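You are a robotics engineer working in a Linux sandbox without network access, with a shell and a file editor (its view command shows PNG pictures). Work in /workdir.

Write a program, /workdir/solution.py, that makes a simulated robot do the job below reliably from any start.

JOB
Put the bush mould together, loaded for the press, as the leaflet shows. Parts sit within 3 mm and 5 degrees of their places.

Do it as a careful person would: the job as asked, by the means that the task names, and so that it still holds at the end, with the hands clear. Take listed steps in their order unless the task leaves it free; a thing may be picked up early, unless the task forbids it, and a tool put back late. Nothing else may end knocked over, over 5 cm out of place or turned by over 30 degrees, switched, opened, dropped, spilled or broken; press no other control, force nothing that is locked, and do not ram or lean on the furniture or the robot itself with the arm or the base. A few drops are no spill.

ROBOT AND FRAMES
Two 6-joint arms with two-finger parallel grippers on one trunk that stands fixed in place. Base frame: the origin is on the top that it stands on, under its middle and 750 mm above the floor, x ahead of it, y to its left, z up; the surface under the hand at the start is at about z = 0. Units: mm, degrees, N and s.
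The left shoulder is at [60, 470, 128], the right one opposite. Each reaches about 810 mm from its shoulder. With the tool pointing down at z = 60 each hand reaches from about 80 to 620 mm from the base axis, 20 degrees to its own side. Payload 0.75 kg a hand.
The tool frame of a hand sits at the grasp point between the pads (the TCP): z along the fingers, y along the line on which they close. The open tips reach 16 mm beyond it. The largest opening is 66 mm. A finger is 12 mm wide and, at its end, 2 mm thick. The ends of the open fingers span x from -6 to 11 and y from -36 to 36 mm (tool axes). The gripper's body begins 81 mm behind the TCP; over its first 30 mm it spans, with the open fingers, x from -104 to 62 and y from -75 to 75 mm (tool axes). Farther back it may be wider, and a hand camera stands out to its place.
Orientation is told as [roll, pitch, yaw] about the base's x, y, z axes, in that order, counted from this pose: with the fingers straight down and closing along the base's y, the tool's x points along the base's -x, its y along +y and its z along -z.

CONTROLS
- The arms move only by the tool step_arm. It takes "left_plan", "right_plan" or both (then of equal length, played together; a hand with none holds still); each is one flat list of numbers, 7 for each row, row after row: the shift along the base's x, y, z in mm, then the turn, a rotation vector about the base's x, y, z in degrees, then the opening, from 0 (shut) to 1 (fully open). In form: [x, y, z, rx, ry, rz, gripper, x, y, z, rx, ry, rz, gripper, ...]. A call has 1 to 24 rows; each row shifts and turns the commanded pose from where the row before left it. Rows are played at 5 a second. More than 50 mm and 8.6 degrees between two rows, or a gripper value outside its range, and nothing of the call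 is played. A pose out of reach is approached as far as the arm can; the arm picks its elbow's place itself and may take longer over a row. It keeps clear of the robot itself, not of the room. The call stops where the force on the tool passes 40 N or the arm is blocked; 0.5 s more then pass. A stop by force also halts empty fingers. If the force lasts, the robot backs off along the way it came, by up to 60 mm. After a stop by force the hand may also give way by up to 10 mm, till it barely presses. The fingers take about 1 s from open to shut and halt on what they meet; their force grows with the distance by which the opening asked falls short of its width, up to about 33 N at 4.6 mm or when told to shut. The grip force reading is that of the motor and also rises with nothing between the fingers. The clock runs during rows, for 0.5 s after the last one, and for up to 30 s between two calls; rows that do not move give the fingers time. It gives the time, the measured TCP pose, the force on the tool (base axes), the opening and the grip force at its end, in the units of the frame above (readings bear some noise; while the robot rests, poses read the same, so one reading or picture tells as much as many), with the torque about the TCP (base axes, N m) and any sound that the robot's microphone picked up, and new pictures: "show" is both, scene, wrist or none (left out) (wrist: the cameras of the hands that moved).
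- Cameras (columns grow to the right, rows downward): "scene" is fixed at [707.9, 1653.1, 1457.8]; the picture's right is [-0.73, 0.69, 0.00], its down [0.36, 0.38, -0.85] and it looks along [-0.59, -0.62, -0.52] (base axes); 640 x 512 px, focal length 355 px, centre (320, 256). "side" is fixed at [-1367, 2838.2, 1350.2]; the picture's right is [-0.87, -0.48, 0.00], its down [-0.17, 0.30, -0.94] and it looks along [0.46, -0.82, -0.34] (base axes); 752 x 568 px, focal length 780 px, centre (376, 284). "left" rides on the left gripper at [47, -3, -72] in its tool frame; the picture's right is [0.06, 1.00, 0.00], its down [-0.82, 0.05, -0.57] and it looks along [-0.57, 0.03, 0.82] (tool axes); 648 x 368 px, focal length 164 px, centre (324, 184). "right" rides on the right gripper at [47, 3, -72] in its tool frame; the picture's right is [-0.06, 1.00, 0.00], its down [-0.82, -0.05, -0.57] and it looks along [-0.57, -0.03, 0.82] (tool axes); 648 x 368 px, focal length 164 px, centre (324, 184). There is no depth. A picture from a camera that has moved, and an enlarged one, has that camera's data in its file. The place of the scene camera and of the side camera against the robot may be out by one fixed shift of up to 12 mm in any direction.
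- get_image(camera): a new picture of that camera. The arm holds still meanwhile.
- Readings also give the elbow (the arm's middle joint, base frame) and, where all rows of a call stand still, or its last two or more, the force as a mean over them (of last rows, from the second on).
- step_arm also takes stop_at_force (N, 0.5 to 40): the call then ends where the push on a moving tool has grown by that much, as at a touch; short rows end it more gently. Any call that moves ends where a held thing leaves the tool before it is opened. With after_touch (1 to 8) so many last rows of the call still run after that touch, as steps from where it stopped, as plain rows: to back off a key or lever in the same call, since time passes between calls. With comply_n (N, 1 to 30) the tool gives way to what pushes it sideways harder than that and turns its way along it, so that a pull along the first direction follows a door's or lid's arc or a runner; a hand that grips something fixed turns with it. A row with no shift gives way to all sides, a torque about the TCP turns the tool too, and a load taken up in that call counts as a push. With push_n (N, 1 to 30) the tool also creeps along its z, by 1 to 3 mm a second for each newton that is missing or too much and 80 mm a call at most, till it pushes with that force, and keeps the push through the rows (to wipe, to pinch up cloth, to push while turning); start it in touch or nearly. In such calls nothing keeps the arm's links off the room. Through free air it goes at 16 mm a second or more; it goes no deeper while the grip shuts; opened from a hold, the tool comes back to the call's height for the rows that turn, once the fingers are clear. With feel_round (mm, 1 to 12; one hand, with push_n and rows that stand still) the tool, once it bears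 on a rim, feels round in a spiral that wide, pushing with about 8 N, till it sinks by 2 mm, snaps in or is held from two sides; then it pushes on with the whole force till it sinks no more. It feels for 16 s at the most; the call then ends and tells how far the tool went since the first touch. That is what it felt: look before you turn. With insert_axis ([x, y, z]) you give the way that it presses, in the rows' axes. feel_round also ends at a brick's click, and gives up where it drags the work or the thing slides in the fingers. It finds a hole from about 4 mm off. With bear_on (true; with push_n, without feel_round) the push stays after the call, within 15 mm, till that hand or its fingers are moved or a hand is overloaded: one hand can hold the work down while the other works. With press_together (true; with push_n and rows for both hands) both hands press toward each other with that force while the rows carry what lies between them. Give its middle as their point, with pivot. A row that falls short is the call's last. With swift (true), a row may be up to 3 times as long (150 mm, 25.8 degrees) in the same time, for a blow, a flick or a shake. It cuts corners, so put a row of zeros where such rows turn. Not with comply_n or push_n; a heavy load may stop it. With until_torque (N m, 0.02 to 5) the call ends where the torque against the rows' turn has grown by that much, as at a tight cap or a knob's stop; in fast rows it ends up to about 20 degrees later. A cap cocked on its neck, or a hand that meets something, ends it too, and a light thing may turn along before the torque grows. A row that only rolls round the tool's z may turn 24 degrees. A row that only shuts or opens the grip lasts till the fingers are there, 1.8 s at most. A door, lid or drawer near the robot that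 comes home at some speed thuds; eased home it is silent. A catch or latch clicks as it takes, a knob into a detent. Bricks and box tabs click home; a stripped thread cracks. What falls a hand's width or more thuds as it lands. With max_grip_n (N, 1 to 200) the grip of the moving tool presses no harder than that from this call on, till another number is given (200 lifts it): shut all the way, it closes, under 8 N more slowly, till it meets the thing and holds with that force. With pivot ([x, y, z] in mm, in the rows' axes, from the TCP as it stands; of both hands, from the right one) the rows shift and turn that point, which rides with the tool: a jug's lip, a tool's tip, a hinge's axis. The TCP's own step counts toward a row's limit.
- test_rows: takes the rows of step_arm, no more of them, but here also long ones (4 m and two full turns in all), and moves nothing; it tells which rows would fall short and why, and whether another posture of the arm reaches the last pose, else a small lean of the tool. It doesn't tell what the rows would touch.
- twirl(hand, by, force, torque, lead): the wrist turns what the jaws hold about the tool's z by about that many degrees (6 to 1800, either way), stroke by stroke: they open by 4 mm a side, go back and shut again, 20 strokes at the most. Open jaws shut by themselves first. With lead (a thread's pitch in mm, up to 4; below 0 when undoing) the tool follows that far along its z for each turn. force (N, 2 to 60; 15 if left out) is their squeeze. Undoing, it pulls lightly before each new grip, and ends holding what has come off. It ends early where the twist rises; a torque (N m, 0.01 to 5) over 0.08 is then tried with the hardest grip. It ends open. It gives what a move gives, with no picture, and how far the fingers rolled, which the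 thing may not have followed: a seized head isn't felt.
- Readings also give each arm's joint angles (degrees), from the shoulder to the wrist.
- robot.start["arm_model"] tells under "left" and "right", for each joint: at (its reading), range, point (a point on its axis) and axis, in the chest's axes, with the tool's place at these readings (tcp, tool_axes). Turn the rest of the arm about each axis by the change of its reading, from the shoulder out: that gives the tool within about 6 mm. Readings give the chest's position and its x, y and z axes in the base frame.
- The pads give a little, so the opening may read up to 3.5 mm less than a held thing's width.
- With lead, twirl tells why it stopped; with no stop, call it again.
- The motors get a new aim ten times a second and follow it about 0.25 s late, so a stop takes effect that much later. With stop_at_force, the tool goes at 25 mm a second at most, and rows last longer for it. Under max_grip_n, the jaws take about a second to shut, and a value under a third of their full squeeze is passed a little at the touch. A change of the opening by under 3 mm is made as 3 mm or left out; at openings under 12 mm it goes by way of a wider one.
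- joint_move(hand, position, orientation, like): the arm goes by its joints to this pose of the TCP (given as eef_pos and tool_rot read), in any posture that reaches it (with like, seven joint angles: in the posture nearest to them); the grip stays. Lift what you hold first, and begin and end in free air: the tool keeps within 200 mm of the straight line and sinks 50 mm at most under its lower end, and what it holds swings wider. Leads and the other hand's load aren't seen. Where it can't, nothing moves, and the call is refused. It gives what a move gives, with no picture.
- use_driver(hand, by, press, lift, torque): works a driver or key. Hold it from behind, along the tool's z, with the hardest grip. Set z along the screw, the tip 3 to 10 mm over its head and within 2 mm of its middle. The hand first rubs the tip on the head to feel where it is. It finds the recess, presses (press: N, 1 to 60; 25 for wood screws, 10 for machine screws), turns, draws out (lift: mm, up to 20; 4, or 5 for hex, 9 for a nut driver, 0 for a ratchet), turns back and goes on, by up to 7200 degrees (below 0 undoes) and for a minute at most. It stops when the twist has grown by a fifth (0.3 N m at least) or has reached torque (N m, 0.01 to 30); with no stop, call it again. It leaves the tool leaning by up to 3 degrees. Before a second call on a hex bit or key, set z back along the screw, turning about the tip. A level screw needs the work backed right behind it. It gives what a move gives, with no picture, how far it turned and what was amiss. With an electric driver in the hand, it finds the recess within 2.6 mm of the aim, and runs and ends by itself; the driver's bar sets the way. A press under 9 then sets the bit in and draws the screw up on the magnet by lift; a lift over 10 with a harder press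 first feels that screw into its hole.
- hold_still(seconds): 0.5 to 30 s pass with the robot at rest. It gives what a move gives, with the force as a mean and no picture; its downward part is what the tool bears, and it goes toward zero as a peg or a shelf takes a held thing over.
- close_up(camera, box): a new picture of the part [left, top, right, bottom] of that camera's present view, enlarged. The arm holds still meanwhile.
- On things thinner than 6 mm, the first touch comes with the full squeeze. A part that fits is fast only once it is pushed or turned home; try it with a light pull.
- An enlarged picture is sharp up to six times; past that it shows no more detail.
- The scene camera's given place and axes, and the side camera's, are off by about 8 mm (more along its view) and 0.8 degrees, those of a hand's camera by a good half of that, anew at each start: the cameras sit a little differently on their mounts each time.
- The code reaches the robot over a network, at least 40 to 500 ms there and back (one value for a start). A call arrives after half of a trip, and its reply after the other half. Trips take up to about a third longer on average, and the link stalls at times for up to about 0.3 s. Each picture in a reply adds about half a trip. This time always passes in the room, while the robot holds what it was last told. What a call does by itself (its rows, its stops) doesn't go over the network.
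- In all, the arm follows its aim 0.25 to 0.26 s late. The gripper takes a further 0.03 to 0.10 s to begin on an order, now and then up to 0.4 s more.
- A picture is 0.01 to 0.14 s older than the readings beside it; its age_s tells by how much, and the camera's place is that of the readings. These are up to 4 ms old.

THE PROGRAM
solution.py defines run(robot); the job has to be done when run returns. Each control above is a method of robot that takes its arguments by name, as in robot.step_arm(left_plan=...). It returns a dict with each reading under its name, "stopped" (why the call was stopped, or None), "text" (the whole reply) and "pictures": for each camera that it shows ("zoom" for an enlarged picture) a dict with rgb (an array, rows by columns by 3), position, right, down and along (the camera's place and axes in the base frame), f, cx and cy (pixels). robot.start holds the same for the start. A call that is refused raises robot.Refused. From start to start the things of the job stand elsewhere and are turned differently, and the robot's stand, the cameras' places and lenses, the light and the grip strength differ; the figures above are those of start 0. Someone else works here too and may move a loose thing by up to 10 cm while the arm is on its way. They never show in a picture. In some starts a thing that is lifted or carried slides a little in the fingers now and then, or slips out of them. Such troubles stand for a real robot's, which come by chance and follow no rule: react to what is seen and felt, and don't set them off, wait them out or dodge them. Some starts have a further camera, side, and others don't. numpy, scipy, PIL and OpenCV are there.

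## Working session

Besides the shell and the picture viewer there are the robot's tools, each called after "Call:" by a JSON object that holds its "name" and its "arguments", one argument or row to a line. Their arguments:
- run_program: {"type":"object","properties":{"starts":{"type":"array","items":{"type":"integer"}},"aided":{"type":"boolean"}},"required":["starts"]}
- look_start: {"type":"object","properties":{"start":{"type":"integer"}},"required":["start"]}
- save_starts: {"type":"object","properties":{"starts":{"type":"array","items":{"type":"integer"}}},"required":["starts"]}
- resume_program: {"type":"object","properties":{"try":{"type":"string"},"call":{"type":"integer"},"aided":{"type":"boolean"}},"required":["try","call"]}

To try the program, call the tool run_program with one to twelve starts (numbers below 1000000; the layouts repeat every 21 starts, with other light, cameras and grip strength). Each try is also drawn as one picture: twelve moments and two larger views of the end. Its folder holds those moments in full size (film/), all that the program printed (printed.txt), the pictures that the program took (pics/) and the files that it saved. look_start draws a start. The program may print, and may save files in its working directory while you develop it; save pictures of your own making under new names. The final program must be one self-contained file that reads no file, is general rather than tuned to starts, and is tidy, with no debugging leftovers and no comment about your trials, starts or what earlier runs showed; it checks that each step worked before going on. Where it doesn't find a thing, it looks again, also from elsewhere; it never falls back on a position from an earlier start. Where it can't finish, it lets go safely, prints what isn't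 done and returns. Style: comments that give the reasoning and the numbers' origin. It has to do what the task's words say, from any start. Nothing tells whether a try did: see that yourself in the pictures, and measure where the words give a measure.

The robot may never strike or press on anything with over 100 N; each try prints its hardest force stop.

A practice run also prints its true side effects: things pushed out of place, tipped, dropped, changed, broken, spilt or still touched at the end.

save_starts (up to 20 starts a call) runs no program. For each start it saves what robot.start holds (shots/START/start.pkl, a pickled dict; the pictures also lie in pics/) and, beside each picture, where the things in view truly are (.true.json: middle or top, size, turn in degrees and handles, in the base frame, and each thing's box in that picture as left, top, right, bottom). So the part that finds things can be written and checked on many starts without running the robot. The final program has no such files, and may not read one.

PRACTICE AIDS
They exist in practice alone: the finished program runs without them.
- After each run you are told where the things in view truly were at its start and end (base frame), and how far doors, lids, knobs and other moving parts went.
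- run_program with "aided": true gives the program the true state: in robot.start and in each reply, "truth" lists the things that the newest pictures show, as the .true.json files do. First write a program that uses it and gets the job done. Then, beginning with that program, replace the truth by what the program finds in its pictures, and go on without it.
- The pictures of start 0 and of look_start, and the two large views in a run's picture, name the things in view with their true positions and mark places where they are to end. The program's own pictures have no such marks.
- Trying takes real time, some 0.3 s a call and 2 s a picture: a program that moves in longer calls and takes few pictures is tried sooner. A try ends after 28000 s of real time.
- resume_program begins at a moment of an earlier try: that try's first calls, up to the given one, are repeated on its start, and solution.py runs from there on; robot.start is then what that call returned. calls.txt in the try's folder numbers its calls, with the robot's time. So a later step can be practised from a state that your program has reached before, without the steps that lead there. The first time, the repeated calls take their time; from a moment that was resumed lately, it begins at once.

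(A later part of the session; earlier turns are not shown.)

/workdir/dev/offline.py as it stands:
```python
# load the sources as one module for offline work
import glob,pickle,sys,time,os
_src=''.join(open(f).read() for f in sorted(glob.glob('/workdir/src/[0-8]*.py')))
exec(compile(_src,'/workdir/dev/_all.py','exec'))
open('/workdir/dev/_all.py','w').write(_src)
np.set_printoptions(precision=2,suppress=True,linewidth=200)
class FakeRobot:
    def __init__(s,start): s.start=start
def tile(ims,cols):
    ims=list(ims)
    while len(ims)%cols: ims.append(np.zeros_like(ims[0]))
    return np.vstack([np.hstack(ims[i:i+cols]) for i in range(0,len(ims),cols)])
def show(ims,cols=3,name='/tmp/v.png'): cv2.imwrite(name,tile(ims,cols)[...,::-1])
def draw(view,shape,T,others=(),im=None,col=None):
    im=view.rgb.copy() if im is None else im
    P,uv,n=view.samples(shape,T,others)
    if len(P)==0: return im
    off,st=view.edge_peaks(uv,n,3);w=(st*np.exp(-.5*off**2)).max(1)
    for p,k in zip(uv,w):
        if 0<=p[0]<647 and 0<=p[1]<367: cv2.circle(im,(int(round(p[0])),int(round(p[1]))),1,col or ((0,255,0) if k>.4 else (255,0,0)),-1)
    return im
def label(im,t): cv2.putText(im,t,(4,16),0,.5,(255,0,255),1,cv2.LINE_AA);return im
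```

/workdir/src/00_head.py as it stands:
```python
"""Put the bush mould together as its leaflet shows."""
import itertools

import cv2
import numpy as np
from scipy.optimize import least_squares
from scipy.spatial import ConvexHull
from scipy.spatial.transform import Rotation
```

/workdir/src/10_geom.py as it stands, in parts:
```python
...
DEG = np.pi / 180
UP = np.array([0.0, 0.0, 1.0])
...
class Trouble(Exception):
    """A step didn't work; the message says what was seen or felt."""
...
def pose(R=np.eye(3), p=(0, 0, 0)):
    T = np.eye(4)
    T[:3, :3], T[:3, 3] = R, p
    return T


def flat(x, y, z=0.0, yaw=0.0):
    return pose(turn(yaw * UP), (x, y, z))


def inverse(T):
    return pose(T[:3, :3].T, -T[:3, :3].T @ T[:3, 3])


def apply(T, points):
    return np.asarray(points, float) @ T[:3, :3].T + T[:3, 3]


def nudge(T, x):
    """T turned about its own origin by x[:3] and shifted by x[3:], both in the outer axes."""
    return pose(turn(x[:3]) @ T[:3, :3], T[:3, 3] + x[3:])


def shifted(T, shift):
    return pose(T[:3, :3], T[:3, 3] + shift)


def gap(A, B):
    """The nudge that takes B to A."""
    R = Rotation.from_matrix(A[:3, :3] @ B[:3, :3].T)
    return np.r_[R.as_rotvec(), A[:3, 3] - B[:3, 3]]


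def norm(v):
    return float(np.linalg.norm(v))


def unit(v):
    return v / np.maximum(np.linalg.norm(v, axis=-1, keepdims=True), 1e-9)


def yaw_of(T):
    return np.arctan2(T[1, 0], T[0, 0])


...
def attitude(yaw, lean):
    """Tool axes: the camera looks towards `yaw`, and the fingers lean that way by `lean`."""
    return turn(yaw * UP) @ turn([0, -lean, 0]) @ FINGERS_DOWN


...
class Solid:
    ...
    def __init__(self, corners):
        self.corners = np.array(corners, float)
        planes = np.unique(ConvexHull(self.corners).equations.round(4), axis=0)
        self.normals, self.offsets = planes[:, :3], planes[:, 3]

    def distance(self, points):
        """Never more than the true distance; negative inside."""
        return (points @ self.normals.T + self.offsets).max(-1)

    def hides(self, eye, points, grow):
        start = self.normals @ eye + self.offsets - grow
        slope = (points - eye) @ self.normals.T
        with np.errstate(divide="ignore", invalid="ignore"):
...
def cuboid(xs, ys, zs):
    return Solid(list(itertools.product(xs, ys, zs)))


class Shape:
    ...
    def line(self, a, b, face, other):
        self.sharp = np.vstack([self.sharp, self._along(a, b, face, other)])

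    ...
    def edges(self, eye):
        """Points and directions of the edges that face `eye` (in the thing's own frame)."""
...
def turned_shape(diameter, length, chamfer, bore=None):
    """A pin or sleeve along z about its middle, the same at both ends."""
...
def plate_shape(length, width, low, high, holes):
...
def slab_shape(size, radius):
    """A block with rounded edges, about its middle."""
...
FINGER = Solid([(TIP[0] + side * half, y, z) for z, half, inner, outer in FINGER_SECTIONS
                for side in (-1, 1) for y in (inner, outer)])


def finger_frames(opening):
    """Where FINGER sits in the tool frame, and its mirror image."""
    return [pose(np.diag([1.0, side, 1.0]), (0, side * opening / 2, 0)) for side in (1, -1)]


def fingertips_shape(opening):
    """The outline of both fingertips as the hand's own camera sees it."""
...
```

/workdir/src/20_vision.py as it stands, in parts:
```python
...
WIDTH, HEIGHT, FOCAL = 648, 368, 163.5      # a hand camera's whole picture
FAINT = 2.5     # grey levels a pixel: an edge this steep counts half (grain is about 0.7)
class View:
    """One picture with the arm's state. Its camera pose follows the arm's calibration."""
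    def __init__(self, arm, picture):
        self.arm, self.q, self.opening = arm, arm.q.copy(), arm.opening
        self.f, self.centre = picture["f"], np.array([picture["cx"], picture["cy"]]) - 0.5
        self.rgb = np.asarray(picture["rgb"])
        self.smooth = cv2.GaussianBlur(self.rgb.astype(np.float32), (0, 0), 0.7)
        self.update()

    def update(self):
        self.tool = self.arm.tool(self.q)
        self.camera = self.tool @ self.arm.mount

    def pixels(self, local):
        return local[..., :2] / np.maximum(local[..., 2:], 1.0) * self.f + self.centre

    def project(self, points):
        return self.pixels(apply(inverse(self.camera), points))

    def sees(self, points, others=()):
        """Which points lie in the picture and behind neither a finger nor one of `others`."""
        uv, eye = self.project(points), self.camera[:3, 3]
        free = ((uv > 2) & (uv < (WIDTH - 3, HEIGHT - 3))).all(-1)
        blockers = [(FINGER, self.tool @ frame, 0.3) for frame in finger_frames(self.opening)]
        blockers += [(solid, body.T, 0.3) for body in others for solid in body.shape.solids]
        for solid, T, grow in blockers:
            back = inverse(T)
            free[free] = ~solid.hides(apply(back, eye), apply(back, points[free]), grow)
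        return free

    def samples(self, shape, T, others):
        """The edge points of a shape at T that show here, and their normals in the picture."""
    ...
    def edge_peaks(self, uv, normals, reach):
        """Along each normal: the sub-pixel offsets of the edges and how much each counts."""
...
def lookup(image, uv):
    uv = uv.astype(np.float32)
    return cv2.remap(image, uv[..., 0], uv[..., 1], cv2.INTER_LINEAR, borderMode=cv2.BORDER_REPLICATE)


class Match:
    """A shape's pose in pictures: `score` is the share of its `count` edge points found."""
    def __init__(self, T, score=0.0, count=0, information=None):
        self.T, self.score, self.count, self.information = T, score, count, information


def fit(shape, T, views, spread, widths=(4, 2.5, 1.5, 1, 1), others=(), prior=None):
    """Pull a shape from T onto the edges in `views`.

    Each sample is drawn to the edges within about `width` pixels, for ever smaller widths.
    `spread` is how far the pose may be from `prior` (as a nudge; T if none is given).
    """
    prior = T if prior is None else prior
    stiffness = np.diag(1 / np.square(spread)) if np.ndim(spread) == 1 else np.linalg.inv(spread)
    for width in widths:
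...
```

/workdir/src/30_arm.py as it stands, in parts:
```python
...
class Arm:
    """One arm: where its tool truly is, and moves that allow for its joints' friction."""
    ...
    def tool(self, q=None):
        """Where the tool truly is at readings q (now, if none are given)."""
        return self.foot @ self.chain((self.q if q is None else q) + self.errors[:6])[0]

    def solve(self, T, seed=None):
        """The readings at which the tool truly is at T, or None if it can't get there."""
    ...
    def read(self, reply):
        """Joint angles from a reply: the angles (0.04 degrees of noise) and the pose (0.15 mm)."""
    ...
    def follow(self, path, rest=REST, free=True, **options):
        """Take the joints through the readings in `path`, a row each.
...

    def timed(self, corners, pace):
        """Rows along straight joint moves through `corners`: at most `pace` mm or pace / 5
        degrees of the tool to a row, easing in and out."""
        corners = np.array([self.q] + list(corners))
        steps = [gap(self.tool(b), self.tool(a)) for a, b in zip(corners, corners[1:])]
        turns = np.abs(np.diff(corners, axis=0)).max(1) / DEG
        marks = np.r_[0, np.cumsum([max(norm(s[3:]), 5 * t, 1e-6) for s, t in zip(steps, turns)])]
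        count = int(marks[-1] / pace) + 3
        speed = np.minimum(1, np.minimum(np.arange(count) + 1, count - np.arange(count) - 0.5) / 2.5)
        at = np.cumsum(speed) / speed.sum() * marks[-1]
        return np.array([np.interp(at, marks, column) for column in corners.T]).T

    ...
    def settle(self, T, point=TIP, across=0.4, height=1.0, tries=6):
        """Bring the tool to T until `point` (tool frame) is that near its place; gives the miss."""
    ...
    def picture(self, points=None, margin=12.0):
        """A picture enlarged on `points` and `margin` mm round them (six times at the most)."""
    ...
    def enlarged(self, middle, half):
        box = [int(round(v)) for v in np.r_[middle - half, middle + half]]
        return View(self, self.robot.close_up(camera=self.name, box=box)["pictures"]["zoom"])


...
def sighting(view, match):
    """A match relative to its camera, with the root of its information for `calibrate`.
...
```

```bash
cd /workdir && python3 - <<'E'
import re
p='src/10_geom.py'; s=open(p).read()
s=s.replace('''        self.corners = np.array(corners, float)
        planes = np.unique(ConvexHull(self.corners).equations.round(4), axis=0)
        self.normals, self.offsets = planes[:, :3], planes[:, 3]
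''','''        self.corners = np.array(corners, float)
        hull = ConvexHull(self.corners)
        planes = np.unique(hull.equations.round(4), axis=0)
        self.normals, self.offsets = planes[:, :3], planes[:, 3]
        # Points every 7 mm along the hull's edges: nothing here is thin enough to slip between.
        pairs = {pair for face in hull.simplices for pair in itertools.combinations(sorted(face), 2)}
        self.points = np.unique(np.vstack([np.linspace(a, b, int(norm(b - a) / 7) + 2)
                                           for a, b in self.corners[list(pairs)]]).round(1), axis=0)
        self.middle = (self.corners.min(0) + self.corners.max(0)) / 2
        self.radius = np.linalg.norm(self.corners - self.middle, axis=1).max()
''')
s=s.replace('''def finger_frames(opening):''','''# Behind the fingers: their rail, the camera, the housing opposite it and the wrist.
HAND = [cuboid((-35, 25), (-75, 75), (-105, -72)), cuboid((25, 62), (-15, 15), (-110, -65)),
        cuboid((-104, -35), (-25, 25), (-135, -81)), cuboid((-45, 45), (-50, 50), (-240, -105))]


def finger_frames(opening):''')
s=s.replace('''                for side in (-1, 1) for y in (inner, outer)])


# Behind''','''                for side in (-1, 1) for y in (inner, outer)])
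# Behind''')
open(p,'w').write(s)

p='src/20_vision.py'; s=open(p).read()
a=s.index('def fit(shape'); 
s=s[:a]+'''def fit(shape, T, views, spread, reach=2.0, slop=0.25, others=(), prior=None):
    """Pull a shape from T onto the edges in `views`.

    Each sample is drawn to the edges within `reach` mm, then to ever nearer ones, down to
    `slop` mm or a pixel. `spread` is how far the pose may be from `prior` (T if none is given),
    as a nudge.
    """
    prior = T if prior is None else prior
    stiffness = np.diag(1 / np.square(spread)) if np.ndim(spread) == 1 else np.linalg.inv(spread)
    views = [view for view in views if view.covers(apply(T, shape.corners()))]
    if not views:
        return Match(T)
    scale = np.median([view.scale(T[:3, 3]) for view in views])
    first, last = max(1.0, reach * scale), max(1.0, slop * scale)
    for width in np.r_[np.geomspace(max(first, last), last, int(np.log(first / last + 1) / 0.45) + 2), last]:
        rows = []
        for view in views:
            points, uv, normals = view.samples(shape, T, others)
            if len(points):
                local = apply(inverse(view.camera), points)
                pull = np.c_[normals, -(normals * local[:, :2]).sum(1) / local[:, 2]]
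                pull = view.f / local[:, 2:] * pull @ view.camera[:3, :3].T
                rows.append((np.c_[np.cross(points - T[:3, 3], pull), pull],
                             *view.edge_peaks(uv, normals, int(2.5 * width) + 1)))
        if not rows:
            return Match(T)
        J, offsets, strength = (np.vstack(column) for column in zip(*rows))
        x, back = np.zeros(6), gap(prior, T)
        for _ in range(3):
            w = strength * np.exp(-0.5 * ((offsets - (J @ x)[:, None]) / width) ** 2)
            total = w.sum(1)
            # Neighbouring samples share their errors, so four count as one reading.
            weighted = J.T * (total / (total + 0.2)) / (4 * width ** 2)
            information = weighted @ J
            x = np.linalg.solve(information + stiffness,
                                weighted @ ((w * offsets).sum(1) / (total + 1e-9)) + stiffness @ back)
        T = nudge(T, x)
    return Match(T, float(w.max(1).mean()), len(J), information)


def best(matches):
    """The best of some matches; one that rests on few edge points counts for less."""
    return max(matches, key=Match.merit, default=Match(np.eye(4)))


def edge_map(views, height, low, size, step):
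    """The views' edges laid on a level plane, where only those at its height coincide.

    Each is a complex number with twice the gradient's angle, so dark on light is the same as
    light on dark, and a length that saturates at 1, so faint edges count as much as strong ones.
    """
    total, weight = np.zeros(size[::-1], np.complex64), np.full(size[::-1], 1e-3, np.float32)
    for view in views:
        outline = (view.ground(np.array([(0, 0), (WIDTH, 0), (0, HEIGHT), (WIDTH, HEIGHT)]), height) - low) / step
        (x0, y0), (x1, y1) = (np.clip(v, 0, size).astype(int) for v in (outline.min(0), outline.max(0)))
        if min(x1 - x0, y1 - y0) < 5:
            continue
        x, y = np.meshgrid(low[0] + step * np.arange(x0, x1), low[1] + step * np.arange(y0, y1))
        grid = np.dstack([x, y, np.full_like(x, height)])
        uv, scale = view.project(grid), view.scale(grid)
        blur = 0.7 * step * np.median(scale)
        image = lookup(cv2.GaussianBlur(view.smooth, (0, 0), blur) if blur > 0.8 else view.smooth, uv)
        gx, gy = (cv2.Sobel(image, cv2.CV_32F, i, 1 - i, scale=1 / 8) for i in (1, 0))
        # Near and steep views tell more than far and slanting ones.
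        share = cv2.remap(view.free, *np.moveaxis(uv.astype(np.float32), 2, 0), cv2.INTER_NEAREST)
        share = share * (scale * np.abs(unit(grid - view.camera[:3, 3])[..., 2]) ** 2) ** 2
        field = (gx * gx - gy * gy + 2j * gx * gy).mean(2) / ((gx * gx + gy * gy).mean(2) + FAINT ** 2)
        total[y0:y1, x0:x1] += share * field
        weight[y0:y1, x0:x1] += share
    return total / weight


def candidates(shape, rest, yaws, views, low, high, count):
    """Likely poses of a shape that lies as `rest`, between the corners `low` and `high`: where
    its outline from above best covers the views' edges. `yaws` is the angle it may be turned by."""
    points, along = shape.edges(apply(inverse(rest), (0, 0, 1e4)))
    points, along = apply(rest, points), along @ rest[:3, :3].T
    level = np.abs(along[:, 2]) < 0.1
    top = level & (points[:, 2] > points[level, 2].max() - 3)
    points, along = points[top], along[top]
    place, normal = points[:, 0] + 1j * points[:, 1], along[:, 1] - 1j * along[:, 0]
    radius = np.abs(place).max()
    step = max(0.8, radius / 45)
    low = np.array(low, float) - radius
    size = np.array([cv2.getOptimalDFTSize(int(v)) for v in (np.array(high) + radius - low) / step])
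    spectrum = fft2(edge_map(views, points[:, 2].mean(), low, size, step))
    scores, turns = np.zeros(size[::-1], np.float32), np.zeros(size[::-1])
    # From one turn to the next the outline's far end moves by two cells.
    for yaw in np.arange(0, yaws + 1e-6, 2 * step / radius):
        cells = place * np.exp(1j * yaw) / step
        template = np.zeros(size[::-1], np.complex64)
        np.add.at(template, (np.rint(cells.imag).astype(int), np.rint(cells.real).astype(int)),
                  (normal * np.exp(1j * yaw)) ** 2 / len(place))
        score = ifft2(spectrum * fft2(template).conj()).real
        turns[score > scores] = yaw
        scores = np.maximum(scores, score)
    rim = int(radius / step)
    peaks = scores >= np.maximum(cv2.dilate(scores, np.ones((9, 9))), 0.12)
    rows, columns = np.array(np.nonzero(peaks[rim:-rim, rim:-rim])) + rim
    return [flat(*(low + step * np.array([columns[i], rows[i]])), 0, turns[rows[i], columns[i]]) @ rest
            for i in np.argsort(-scores[rows, columns])[:count]]

'''
s=s.replace('''        self.T, self.score, self.count, self.information = T, score, count, information
''','''        self.T, self.score, self.count, self.information = T, score, count, information

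    def merit(self):
        return self.score * self.count / (self.count + 20)
''')
s=s.replace('''        self.update()

    def update(self):''','''        self.update()
        # Which pixels show no finger, with room for the camera's place being a little off.
        self.free = np.ones((HEIGHT, WIDTH), np.uint8)
        for frame in finger_frames(self.opening):
            outline = self.project(apply(self.tool @ frame, FINGER.points[FINGER.points[:, 2] > -50]))
            cv2.fillConvexPoly(self.free, cv2.convexHull(outline.astype(np.int32)), 0)
        self.free = cv2.erode(self.free, np.ones((int(self.f / 50) + 3,) * 2))

    def update(self):''')
s=s.replace('''    def sees(self, points''','''    def scale(self, points):
        """Pixels to a millimetre at these points."""
        return self.f / np.maximum((points - self.camera[:3, 3]) @ self.camera[:3, 2], 20)

    def ground(self, uv, height):
        """Where the rays through these pixels meet a level plane (3 m off, near the horizon)."""
        rays = unit(np.c_[(uv - self.centre) / self.f, np.ones(len(uv))]) @ self.camera[:3, :3].T
        return self.camera[:2, 3] + rays[:, :2] * (height - self.camera[2, 3]) / np.minimum(rays[:, 2:], -0.08)

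    def covers(self, points):
        local = apply(inverse(self.camera), points)
        uv = self.pixels(local)
        return local[:, 2].max() > 20 and (uv.max(0) > 0).all() and (uv.min(0) < (WIDTH, HEIGHT)).all()

    def sees(self, points''')
open(p,'w').write(s)
p='src/00_head.py'; s=open(p).read()
s=s.replace('from scipy.optimize','from scipy.fft import fft2, ifft2\nfrom scipy.optimize')
open(p,'w').write(s)
E
cat > src/15_parts.py <<'E'

# ---------------------------------------------------------------- the kit

class Kind:
    """A sort of part. Its frame is at its middle, z up as it sits in the mould."""

    def __init__(self, name, shape, bite=0.0, is_round=False):
        self.name, self.shape, self.bite, self.is_round = name, shape, bite, is_round
        self.length, self.width, self.height = np.ptp(shape.corners(), axis=0)
        self.rest = flat(0, 0, self.height / 2)


class Body:
    def __init__(self, kind, T):
        self.kind, self.shape, self.T = kind, kind.shape, T


GUIDE_X, CORE_X, CHARGE_X = (86, -86), (47, 0, -47), (27, -27)
HOLE_DEPTH, POT_DEPTH, POT = 14.0, 14.0, (110.0, 33.0)


def holes(xs, diameter):
    return [(x, diameter) for x in xs]


def pot_plate_shape():
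    shape = plate_shape(204, 56, -10, 10, holes(GUIDE_X, 17.5))
    rim = np.array([(1, 1, 1), (1, -1, 1), (-1, -1, 1), (-1, 1, 1)]) * (POT[0] / 2, POT[1] / 2, 10)
    for i in range(4):
        shape.line(rim[i - 1], rim[i], UP, UP)
    return shape


def plunger_plate_shape():
    shape = plate_shape(204, 56, 1, 11, holes(GUIDE_X, 17.5))
    shape.solids.append(cuboid((-54, 54), (-16, 16), (-11, 1)))
    return shape


BASE = Kind("mould base", plate_shape(220, 90, -12, 12, holes(GUIDE_X, 16.8) + holes(CORE_X, 12.6)))
BLOCK = Kind("pin block", plate_shape(250, 48, -10, 10, []))
GUIDE_PIN = Kind("guide pin", turned_shape(16, 87, 2.5), 20, True)
CORE_PIN = Kind("core pin", turned_shape(12, 40, 1.5), 16, True)
TUBE = Kind("inner tube", turned_shape(19, 24, 0.5, 12.6), 14, True)
SHELL = Kind("outer shell", turned_shape(36, 24, 1.0, 30), 9, True)
CAVITY_PLATE = Kind("cavity plate", plate_shape(204, 56, -12, 12, holes(GUIDE_X, 17.5) + holes(CORE_X, 37)), 18)
POT_PLATE = Kind("pot plate", pot_plate_shape(), 16)
PLUNGER_PLATE = Kind("plunger plate", plunger_plate_shape(), 14)
CHARGE = Kind("rubber charge", slab_shape((52, 29, 12), 3), 8)

E
cat > src/35_room.py <<'E'

# ---------------------------------------------------------------- clearances and ways

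FAR = 25.0          # clearances aren't told beyond this
TALLEST = 100.0     # the guide pins; what a hand keeps above until the bench has been seen


def hand_solids(tool, opening):
    return [(FINGER, tool @ frame) for frame in finger_frames(opening)] + [(s, tool) for s in HAND]


def solids_of(bodies):
    return [(solid, body.T) for body in bodies for solid in body.shape.solids]


class Obstacles:
    """Solids that stand still, over a floor."""

    def __init__(self, solids, floor=0.0):
        self.solids, self.floor = [(s, inverse(T), apply(T, s.corners)) for s, T in solids], floor
        self.middles = np.array([apply(T, s.middle) for s, T in solids]).reshape(-1, 3)
        self.radii = np.array([s.radius for s, _ in solids])

    def clearance(self, moving, over_floor=0.0):
        """Two convex bodies meet with an edge of one or a corner of the other."""
        least = FAR
        for solid, T in moving:
            points, middle = apply(T, solid.points), apply(T, solid.middle)
            least = min(least, points[:, 2].min() - self.floor + over_floor)
            for i in np.nonzero(np.linalg.norm(self.middles - middle, axis=1) - self.radii - solid.radius < least)[0]:
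                other, back, corners = self.solids[i]
                if other.distance(apply(back, middle)) - solid.radius < least:
                    least = min(least, other.distance(apply(back, points)).min(),
                                solid.distance(apply(inverse(T), corners)).min())
        return least


def way(arm, start, goal, room):
    """Corners of a joint move that keeps `room(q)` mm clear: direct, else higher or nearer.

    Lifting at the shoulder and bending the elbow never leave the reach; the wrist makes up
    for both, so the tool keeps its lean.
    """
    def bent(q, lift, bend):
        change = np.array([0, -lift - 0.6 * bend, bend, 0, lift - 0.4 * bend, 0]) * DEG
        return np.clip(q + change, arm.limits[0] + 5 * DEG, arm.limits[1] - 5 * DEG)

    def least(corners):
        path = arm.timed(corners, 12, start)
        return min(room(q) for q in path)

    needed, ways = min(14.0, room(start) - 1.5, room(goal) - 1.5), []
    for bend, lift in itertools.product((0, 25, 50), (0, 5, 10, 16, 24)):
        corners = [bent(start, lift, 0), bent(0.8 * start + 0.2 * goal, lift, bend),
                   bent(0.2 * start + 0.8 * goal, lift, bend), bent(goal, lift, 0), goal]
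        ways.append((least(corners), corners))
        if ways[-1][0] >= needed:
            break
    clear, corners = max(ways, key=lambda w: w[0])
    if clear < min(needed, 4):
        raise Trouble("the %s arm finds no free way" % arm.name)
    return corners

E
python3 - <<'E'
p='/workdir/src/30_arm.py'; s=open(p).read()
s=s.replace('''    def timed(self, corners, pace):''','''    def timed(self, corners, pace, start=None):''').replace('''corners = np.array([self.q] + list(corners))''','''corners = np.array([self.q if start is None else start] + list(corners))''')
open(p,'w').write(s)
E
cat > src/40_bench.py <<'E'

# ---------------------------------------------------------------- the bench

BENCH = np.array([(-40, -560), (660, 460)])      # the part of the top that the hands reach
ROUGH = np.r_[[4 * DEG] * 3, 20, 20, 15]         # how far off an uncalibrated camera may be
LYING_FLAT = np.r_[0.3 * DEG, 0.3 * DEG, 1, 30, 30, 1.0]
PACE = 32       # mm a row between places: brisk, yet the lagging joints cut corners by little


class Bench:
    """Both arms and what is known to stand where."""

    def __init__(self, robot):
        self.robot = robot
        self.arms = [Arm(robot, "left"), Arm(robot, "right")]
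        self.bodies, self.floor = [], TALLEST
        self.base, self.sightings, self.fingertips = None, [], []

    # -- getting about

    def travel(self, arm, T):
        goal = arm.solve(T)
        if goal is None:
            raise Trouble("a pose is out of the %s arm's reach" % arm.name)
        obstacles = Obstacles(solids_of(self.bodies), self.floor)
        corners = way(arm, arm.q, goal, lambda q: obstacles.clearance(hand_solids(arm.tool(q), arm.opening)))
        stopped = arm.follow(arm.timed(corners, PACE), rest=3)
        if stopped:
            raise Trouble("the %s arm was stopped on its way: %s" % (arm.name, stopped))

    def park(self, arm):
        self.travel(arm, pose(attitude(0, 0), (230, arm.side * 350, 220)))

    # -- calibration

    def sight_base(self, arm, view, low, high):
        """Find the base in a whole picture, then measure it in an enlarged one."""
        starts = candidates(BASE.shape, BASE.rest, np.pi, [view], low, high, 4)
        rough = best(fit(BASE.shape, T, [view], ROUGH, 6) for T in starts)
        if rough.merit() < 0.35:
            return None
        view = arm.picture(apply(rough.T, BASE.shape.corners()))
        match = best(fit(BASE.shape, rough.T, [view], ROUGH, reach) for reach in (1.5, 3, 6))
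        return (view, match) if match.merit() > 0.5 else None

    def measure_fingertips(self, arm):
        shape = fingertips_shape(arm.opening)
        view = arm.picture(apply(arm.tool(), shape.sharp[:, 0]), 10)
        starts = [view.tool @ pose(p=shift) for shift in itertools.product((-4, 0, 4), (-4, 0, 4), (-4, 4))]
        match = best(fit(shape, T, [view], np.r_[[0.5 * DEG] * 3, 5, 5, 5], 3, 0.2, None, view.tool) for T in starts)
        print("tips", arm.name, round(match.score, 2), (inverse(view.tool) @ match.T)[:3, 3].round(1))
        if match.score > 0.72:
            self.fingertips.append(sighting(view, match))

    def look_out(self, arm):
        """Poses from which the camera sees its side of the bench strip by strip, near to far."""
        for x, lean in ((90, 0), (230, 0), (370, 0), (390, 25)):
            yield pose(attitude(0, lean * DEG), (x, arm.side * 200, 200))

    def calibrate(self):
        for arm in self.arms:
            self.park(arm)
        for arm in self.arms:
            for x in (260, 120, 390):
                self.travel(arm, pose(attitude(0, 0), (x, arm.side * 60, 220)))
                found = self.sight_base(arm, arm.picture(), *BENCH)
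                if found:
                    break
            else:
                raise Trouble("the %s hand's camera doesn't find the mould base" % arm.name)
            if self.base is None:
                self.base = flat(*found[1].T[:2, 3], BASE.height / 2, yaw_of(found[1].T))
            self.sightings.append(sighting(*found))
            self.measure_fingertips(arm)
            self.base, misfit = calibrate(self.arms, self.sightings, self.fingertips, self.base)
            outward = np.arctan2(*(self.base[:3, 3] - arm.shoulder)[1::-1])
            for yaw, lean, distance, beyond in ((70, 0, 230, -70), (0, 12, 210, -30), (-80, 0, 230, -70),
                                                (-35, 30, 230, 0), (35, 35, 290, 0), (0, 20, 270, -70)):
                R = attitude(outward + yaw * DEG, lean * DEG)
                target = self.base[:3, 3] + beyond * np.array([np.cos(outward), np.sin(outward), 0])
                T = pose(R, target - R @ (arm.mount[:3, 3] + distance * np.array([-0.1, 0, 1])))
                if arm.solve(T) is None:
                    print("unreachable", arm.name, yaw, lean)
                    continue
                self.travel(arm, T)
                view = arm.picture(apply(self.base, BASE.shape.corners()), 20)
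                starts = candidates(BASE.shape, BASE.rest, np.pi, [view], self.base[:2, 3] - 30, self.base[:2, 3] + 30, 2)
                match = best(fit(BASE.shape, T, [view], ROUGH, reach) for T in starts + [self.base] for reach in (2, 5))
                print("sight", arm.name, yaw, lean, round(match.score, 2), match.count, (gap(match.T, self.base)[3:]).round(1))
                if match.merit() > 0.5:
                    self.sightings.append(sighting(view, match))
                    self.base, misfit = calibrate(self.arms, self.sightings, self.fingertips, self.base)
            self.measure_fingertips(arm)
            self.park(arm)
        self.base, misfit = calibrate(self.arms, self.sightings, self.fingertips, self.base)
        print("misfit", misfit.round(1))

    def survey(self):
        views = []
        for arm in self.arms:
            for T in self.look_out(arm):
                self.travel(arm, T)
                half = np.array([WIDTH, HEIGHT]) / 4
                views += [arm.enlarged(half * (i, 1) + (shift, 0), half) for i, shift in ((1, 12), (3, -12))]
            self.park(arm)
        return views

E
cat > dev/rec.py <<'E'

# ================================================================ dev only
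import pickle, time, traceback, os
np.set_printoptions(precision=2, suppress=True, linewidth=200)
class Recorder:
    """logs every call; pictures are kept as png bytes"""
    def __init__(s, robot):
        s._r = robot; s.start = robot.start; s.Refused = robot.Refused; s.log = []; s.truth = robot.start.get('truth'); s.tag = ''
        s.f = open('log.pkl', 'wb'); pickle.dump(s.pack(robot.start), s.f)
    def pack(s, r):
        r = dict(r)
        if r.get('pictures'):
            r['pictures'] = {k: dict(v, rgb=cv2.imencode('.png', np.asarray(v['rgb']))[1]) for k, v in r['pictures'].items()}
        return r
    def __getattr__(s, name):
        def call(**kw):
            r = getattr(s._r, name)(**kw)
            s.last = r; s.log.append(name)
            if r.get('truth') is not None: s.truth = r['truth']
            pickle.dump((name, kw, s.pack(r), s.tag), s.f); s.f.flush()
            return r
        return call
E
cat > dev/tail_collect.py <<'E'
def run(robot):
    robot = Recorder(robot); t0 = time.time()
    b = Bench(robot); truth = robot.start['truth']
    b.calibrate(); print('t', time.time() - t0, len(robot.log), b.base[:3, 3], yaw_of(b.base) / DEG, [t for t in truth if t['name'] == 'mould base'])
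    for a in b.arms: print(a.errors / np.r_[[DEG]*9,1,1,1,[DEG]*3,1,1,1], (a.band / DEG).T)
    robot.tag = 'survey'
    b.survey(); print('t', time.time() - t0, len(robot.log))
    # close-ups for the dimensions
    for name in ('mould base', 'cavity plate', 'pot plate', 'plunger plate', 'guide pin', 'core pin', 'inner tube', 'outer shell', 'rubber charge'):
        c = [t for t in truth if t['name'] == name and t['centre'][0] < 440]
        if not c: continue
        t = c[0]; a = b.arms[0 if t['centre'][1] > 0 else 1]; p = np.array(t['centre']); L, W, H = t['size']
        Tb = flat(*p, t['yaw'] * DEG); robot.tag = name
        out = np.arctan2(*(p - a.shoulder)[1::-1])
        for yaw, lean in ((0, 0), (-60, 25), (60, 25), (0, 50)):
            R = attitude(out + yaw * DEG, lean * DEG)
            for d in range(150, 400, 10):
                T = pose(R, p - R @ (a.mount[:3, 3] + d * np.array([-0.15, 0, 1])))
                if Obstacles([], 108).clearance(hand_solids(T, 66)) > 0: break
            if a.solve(T) is None: continue
            b.travel(a, T)
            print(name, 'miss', gap(T, a.tool()) / np.r_[[DEG]*3, 1, 1, 1])
            a.picture(apply(Tb, list(itertools.product((-L/2, L/2), (-W/2, W/2), (-H/2, H/2)))), 8)
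            if L > 100:
                for x in (-70, 70): a.picture(apply(Tb, list(itertools.product((x-30, x+30), (-20, 20), (H/2,)))), 3)
        n = len(robot.log); m = a.settle(shifted(T, (0, 0, 20))); print('settle', m, len(robot.log) - n)
        b.park(a)
    print('t', time.time() - t0, len(robot.log))
E
cat > build.sh <<'E'
#!/bin/bash
# build.sh            -> final solution ; build.sh TAIL -> dev build
cd /workdir
if [ -z "$1" ]; then cat src/[0-9]*.py > solution.py; else cat src/[0-9]*.py dev/rec.py dev/tail_$1.py > solution.py; fi
python3 -m py_compile solution.py && rm -rf __pycache__ && wc -l solution.py
E
chmod +x build.sh; ./build.sh collect
cat > dev/t2.py <<'E'
from offline import *
import json
ims=[]
for s in range(20):
    st=pickle.load(open(f'shots/{s}/start.pkl','rb'));rb=FakeRobot(st)
    tr=[t for f in glob.glob(f'shots/{s}/pics/*.true.json') for t in json.load(open(f))['things'] if t['name']=='mould base'][0]
    for n in('left','right'):
        a=Arm(rb,n);v=View(a,st['pictures'][n]);t=time.time()
        starts=candidates(BASE.shape,BASE.rest,np.pi,[v],*BENCH,4);t1=time.time()
        ms=[fit(BASE.shape,T,[v],ROUGH,6) for T in starts];m=best(ms)
        print(s,n,'%.1f %.1f'%(t1-t,time.time()-t1),np.array([x.merit() for x in ms]),m.count,m.T[:3,3]-tr['centre'])
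        if s<6: ims.append(draw(v,BASE.shape,m.T)*(v.free[...,None]*.5+.5))
show(ims,3)
E
python3 dev/t2.py
```

```text
984 solution.py
0 left 0.3 0.1 [0.8  0.31 0.35 0.39] 278 [-6.74  5.39  0.41]
0 right 0.3 0.1 [0.84 0.5  0.44 0.56] 373 [ 22.95   8.47 -10.68]
1 left 0.3 0.1 [0.29 0.32 0.26 0.25] 427 [133.88  -1.28  -6.33]
1 right 0.3 0.1 [0.79 0.41 0.35 0.42] 323 [ 2.51 17.36  0.85]
2 left 0.3 0.1 [0.84 0.42 0.44 0.38] 373 [ -1.52 -11.96   5.56]
2 right 0.3 0.1 [0.81 0.47 0.37 0.42] 327 [ -0.92 -12.78  -3.78]
3 left 0.3 0.1 [0.86 0.43 0.4  0.38] 373 [ 2.56 -1.9  10.3 ]
3 right 0.3 0.1 [0.62 0.84 0.41 0.38] 316 [-9.94 11.59 13.79]
4 left 0.3 0.1 [0.28 0.22 0.33 0.23] 372 [ 134.81 -134.72  -12.8 ]
4 right 0.3 0.1 [0.84 0.28 0.34 0.31] 213 [  5.17  -5.89 -12.07]
5 left 0.3 0.1 [0.84 0.33 0.38 0.46] 216 [-23.08   7.88   9.34]
5 right 0.3 0.1 [0.85 0.38 0.52 0.36] 304 [-6.98 -0.25  3.67]
6 left 0.3 0.1 [0.86 0.48 0.36 0.44] 303 [-12.99   2.97   3.76]
6 right 0.3 0.1 [0.84 0.47 0.46 0.46] 373 [ 8.8  -9.72 -5.59]
7 left 0.3 0.1 [0.8  0.53 0.37 0.47] 416 [11.99 -1.45 -1.88]
7 right 0.3 0.1 [0.89 0.48 0.54 0.43] 373 [ 8.79 16.15  7.1 ]
8 left 0.3 0.1 [0.85 0.5  0.51 0.31] 327 [-12.08  -2.46   0.91]
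8 right 0.3 0.1 [0.53 0.43 0.32 0.62] 315 [ 277.27 -127.94   -6.99]
9 left 0.3 0.1 [0.37 0.35 0.67 0.29] 214 [ 4.58 -7.58  6.85]
9 right 0.3 0.1 [0.37 0.35 0.35 0.41] 317 [ 243.46 -126.97   -4.43]
10 left 0.3 0.1 [0.87 0.48 0.45 0.42] 294 [15.94  3.39 -8.43]
10 right 0.3 0.1 [0.81 0.36 0.4  0.49] 289 [-1.47 -6.01 -3.1 ]
11 left 0.3 0.1 [0.83 0.41 0.53 0.61] 265 [ 13.77  16.25 -17.84]
11 right 0.3 0.1 [0.53 0.47 0.39 0.24] 293 [ 267.93 -124.    -10.49]
12 left 0.3 0.1 [0.84 0.48 0.44 0.37] 327 [-0.92  5.03 -1.3 ]
12 right 0.3 0.1 [0.85 0.46 0.49 0.42] 373 [  2.93 -15.72  -7.81]
13 left 0.3 0.1 [0.85 0.42 0.48 0.35] 210 [-11.94 -14.92   9.11]
13 right 0.3 0.1 [0.83 0.44 0.41 0.36] 373 [ 4.79 -5.53 -9.24]
14 left 0.3 0.1 [0.88 0.43 0.34 0.43] 282 [13.21 -0.44 -8.57]
14 right 0.3 0.1 [0.36 0.41 0.38 0.5 ] 377 [ 255.89 -149.99  -12.79]
15 left 0.3 0.1 [0.86 0.44 0.44 0.44] 235 [ 4.26 12.85 -6.96]
15 right 0.3 0.1 [0.33 0.34 0.38 0.32] 373 [169.97  23.32 -12.09]
16 left 0.3 0.1 [0.81 0.42 0.39 0.35] 328 [ 13.75 -16.82   3.87]
16 right 0.3 0.1 [0.8  0.46 0.41 0.31] 327 [-3.43  2.81 -2.37]
17 left 0.3 0.1 [0.84 0.44 0.4  0.46] 273 [-4.17 -8.7  -1.95]
17 right 0.3 0.0 [0.78 0.45 0.45 0.33] 373 [25.04  4.85 -3.66]
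18 left 0.2 0.1 [0.29 0.32 0.72 0.29] 142 [-9.7  -0.8  -7.77]
18 right 0.2 0.0 [0.86 0.47 0.38 0.49] 327 [8.47 1.07 6.05]
19 left 0.2 0.1 [0.82 0.35 0.28 0.34] 290 [-6.65  6.91  4.38]
19 right 0.3 0.0 [0.81 0.28 0.3  0.47] 304 [-6.7   2.63 -8.23][ WARN:0@16.393] global loadsave.cpp:1063 imwrite_ Unsupported depth image for selected encoder is fallbacked to CV_8U.
```

```bash
cd /workdir && sed -i 's/rough.merit() < 0.35/rough.merit() < 0.55/; s/(view, match) if match.merit() > 0.5 else/(view, match) if match.merit() > 0.65 else/' src/40_bench.py && ./build.sh collect
```

```text
984 solution.py
```

Call:
{"name": "run_program", "arguments": {
  "starts": [0,2],
  "aided": true
}}

```text
start 0: the program crashed; ended at 12 s after 6 calls; force stops 0; side effects: none; picture: runs/007_start0/film.png
truly, at the start (base frame, mm): mould base middle [268.0, -50.0, 12.0], turned -80.0 degrees; guide pin middle [410.0, 88.0, 50.0], turned -94.0 degrees; guide pin middle [396.0, -119.0, 50.0], turned -94.0 degrees; core pin middle [470.0, -133.0, 20.0], turned -92.0 degrees; inner tube middle [340.0, 299.0, 12.0], turned -71.0 degrees; outer shell middle [485.0, 271.0, 12.0], turned -179.0 degrees; inner tube middle [297.0, 267.0, 12.0], turned -11.0 degrees; outer shell middle [276.0, 205.0, 12.0], turned 104.0 degrees; core pin middle [139.0, -224.0, 20.0], turned 111.0 degrees; inner tube middle [245.0, 309.0, 12.0], turned 106.0 degrees; outer shell middle [151.0, 333.0, 12.0], turned 77.0 degrees; cavity plate middle [136.0, -80.0, 12.0], turned -77.0 degrees; pot plate middle [337.0, -285.0, 10.0], turned -90.0 degrees; rubber charge middle [354.0, 251.0, 6.0], turned 177.0 degrees; rubber charge middle [366.0, 162.0, 6.0], turned -98.0 degrees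; plunger plate middle [439.0, -367.0, 11.0], turned 101.0 degrees
truly, at the end (base frame, mm): mould base middle [268.0, -50.0, 12.0], turned -80.0 degrees; guide pin middle [410.0, 88.0, 50.0], turned -94.0 degrees; guide pin middle [396.0, -119.0, 50.0], turned -94.0 degrees; inner tube middle [340.0, 299.0, 12.0], turned -71.0 degrees; outer shell middle [485.0, 271.0, 12.0], turned -179.0 degrees; core pin middle [460.0, -8.0, 20.0], turned 69.0 degrees; inner tube middle [297.0, 267.0, 12.0], turned -11.0 degrees; outer shell middle [276.0, 205.0, 12.0], turned 104.0 degrees; core pin middle [139.0, -224.0, 20.0], turned 111.0 degrees; inner tube middle [245.0, 309.0, 12.0], turned 106.0 degrees; outer shell middle [151.0, 333.0, 12.0], turned 77.0 degrees; cavity plate middle [136.0, -80.0, 12.0], turned -77.0 degrees; pot plate middle [337.0, -285.0, 10.0], turned -90.0 degrees; rubber charge middle [354.0, 251.0, 6.0], turned 177.0 degrees; rubber charge middle [366.0, 162.0, 6.0], turned -98.0 degrees; plunger plate middle [439.0, -367.0, 11.0], turned 101.0 degrees
Traceback (most recent call last):
  File "solution.py", line 960, in run
    b.calibrate(); print('t', time.time() - t0, len(robot.log), b.base[:3, 3], yaw_of(b.base) / DEG, [t for t in truth if t['name'] == 'mould base'])
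    ~~~~~~~~~~~^^
  File "solution.py", line 901, in calibrate
    self.measure_fingertips(arm)
    ~~~~~~~~~~~~~~~~~~~~~~~^^^^^
  File "solution.py", line 877, in measure_fingertips
    match = best(fit(shape, T, [view], np.r_[[0.5 * DEG] * 3, 5, 5, 5], 3, 0.2, None, view.tool) for T in starts)
  File "solution.py", line 440, in best
    return max(matches, key=Match.merit, default=Match(np.eye(4)))
  File "solution.py", line 877, in <genexpr>
    match = best(fit(shape, T, [view], np.r_[[0.5 * DEG] * 3, 5, 5, 5], 3, 0.2, None, view.tool) for T in starts)
                 ~~~^^^^^^^^^^^^^^^^^^^^^^^^^^^^^^^^^^^^^^^^^^^^^^^^^^^^^^^^^^^^^^^^^^^^^^^^^^^^
  File "solution.py", line 407, in fit
    views = [view for view in views if view.covers(apply(T, shape.corners()))]
                                                            ~~~~~~~~~~~~~^^
  File "solution.py", line 182, in corners
    return np.vstack([solid.corners for solid in self.solids])
           ~~~~~~~~~^^^^^^^^^^^^^^^^^^^^^^^^^^^^^^^^^^^^^^^^^^
ValueError: need at least one array to concatenate

start 2: the program crashed; ended at 11 s after 6 calls; force stops 0; side effects: none; picture: runs/007_start2/film.png
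truly, at the start (base frame, mm): mould base middle [297.0, -41.0, 12.0], turned -95.0 degrees; guide pin middle [440.0, 102.0, 50.0], turned -91.0 degrees; guide pin middle [436.0, -106.0, 50.0], turned -91.0 degrees; core pin middle [243.0, 169.0, 20.0], turned 121.0 degrees; inner tube middle [165.0, 200.0, 12.0], turned 11.0 degrees; outer shell middle [150.0, -29.0, 12.0], turned 110.0 degrees; core pin middle [218.0, -17.0, 20.0], turned 61.0 degrees; inner tube middle [172.0, 315.0, 12.0], turned 89.0 degrees; outer shell middle [59.0, 184.0, 12.0], turned -143.0 degrees; core pin middle [424.0, -160.0, 20.0], turned 92.0 degrees; inner tube middle [207.0, 81.0, 12.0], turned 15.0 degrees; outer shell middle [439.0, 193.0, 12.0], turned 89.0 degrees; cavity plate middle [171.0, -194.0, 12.0], turned -79.0 degrees; pot plate middle [327.0, -310.0, 10.0], turned -113.0 degrees; rubber charge middle [506.0, 193.0, 6.0], turned -140.0 degrees; rubber charge middle [303.0, 176.0, 6.0], turned -97.0 degrees
truly, at the end (base frame, mm): mould base middle [297.0, -41.0, 12.0], turned -95.0 degrees; guide pin middle [440.0, 102.0, 50.0], turned -91.0 degrees; guide pin middle [436.0, -106.0, 50.0], turned -91.0 degrees; core pin middle [243.0, 169.0, 20.0], turned 121.0 degrees; inner tube middle [165.0, 200.0, 12.0], turned 11.0 degrees; outer shell middle [150.0, -29.0, 12.0], turned 110.0 degrees; core pin middle [218.0, -17.0, 20.0], turned 61.0 degrees; inner tube middle [172.0, 315.0, 12.0], turned 89.0 degrees; outer shell middle [59.0, 184.0, 12.0], turned -143.0 degrees; core pin middle [424.0, -160.0, 20.0], turned 92.0 degrees; inner tube middle [207.0, 81.0, 12.0], turned 15.0 degrees; outer shell middle [439.0, 193.0, 12.0], turned 89.0 degrees; cavity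 plate middle [171.0, -194.0, 12.0], turned -79.0 degrees; pot plate middle [327.0, -310.0, 10.0], turned -113.0 degrees; rubber charge middle [506.0, 193.0, 6.0], turned -140.0 degrees; rubber charge middle [303.0, 176.0, 6.0], turned -97.0 degrees
Traceback (most recent call last):
  File "solution.py", line 960, in run
    b.calibrate(); print('t', time.time() - t0, len(robot.log), b.base[:3, 3], yaw_of(b.base) / DEG, [t for t in truth if t['name'] == 'mould base'])
    ~~~~~~~~~~~^^
  File "solution.py", line 901, in calibrate
    self.measure_fingertips(arm)
    ~~~~~~~~~~~~~~~~~~~~~~~^^^^^
  File "solution.py", line 877, in measure_fingertips
    match = best(fit(shape, T, [view], np.r_[[0.5 * DEG] * 3, 5, 5, 5], 3, 0.2, None, view.tool) for T in starts)
  File "solution.py", line 440, in best
    return max(matches, key=Match.merit, default=Match(np.eye(4)))
  File "solution.py", line 877, in <genexpr>
    match = best(fit(shape, T, [view], np.r_[[0.5 * DEG] * 3, 5, 5, 5], 3, 0.2, None, view.tool) for T in starts)
                 ~~~^^^^^^^^^^^^^^^^^^^^^^^^^^^^^^^^^^^^^^^^^^^^^^^^^^^^^^^^^^^^^^^^^^^^^^^^^^^^
  File "solution.py", line 407, in fit
    views = [view for view in views if view.covers(apply(T, shape.corners()))]
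                                                            ~~~~~~~~~~~~~^^
  File "solution.py", line 182, in corners
    return np.vstack([solid.corners for solid in self.solids])
           ~~~~~~~~~^^^^^^^^^^^^^^^^^^^^^^^^^^^^^^^^^^^^^^^^^^
ValueError: need at least one array to concatenate
```

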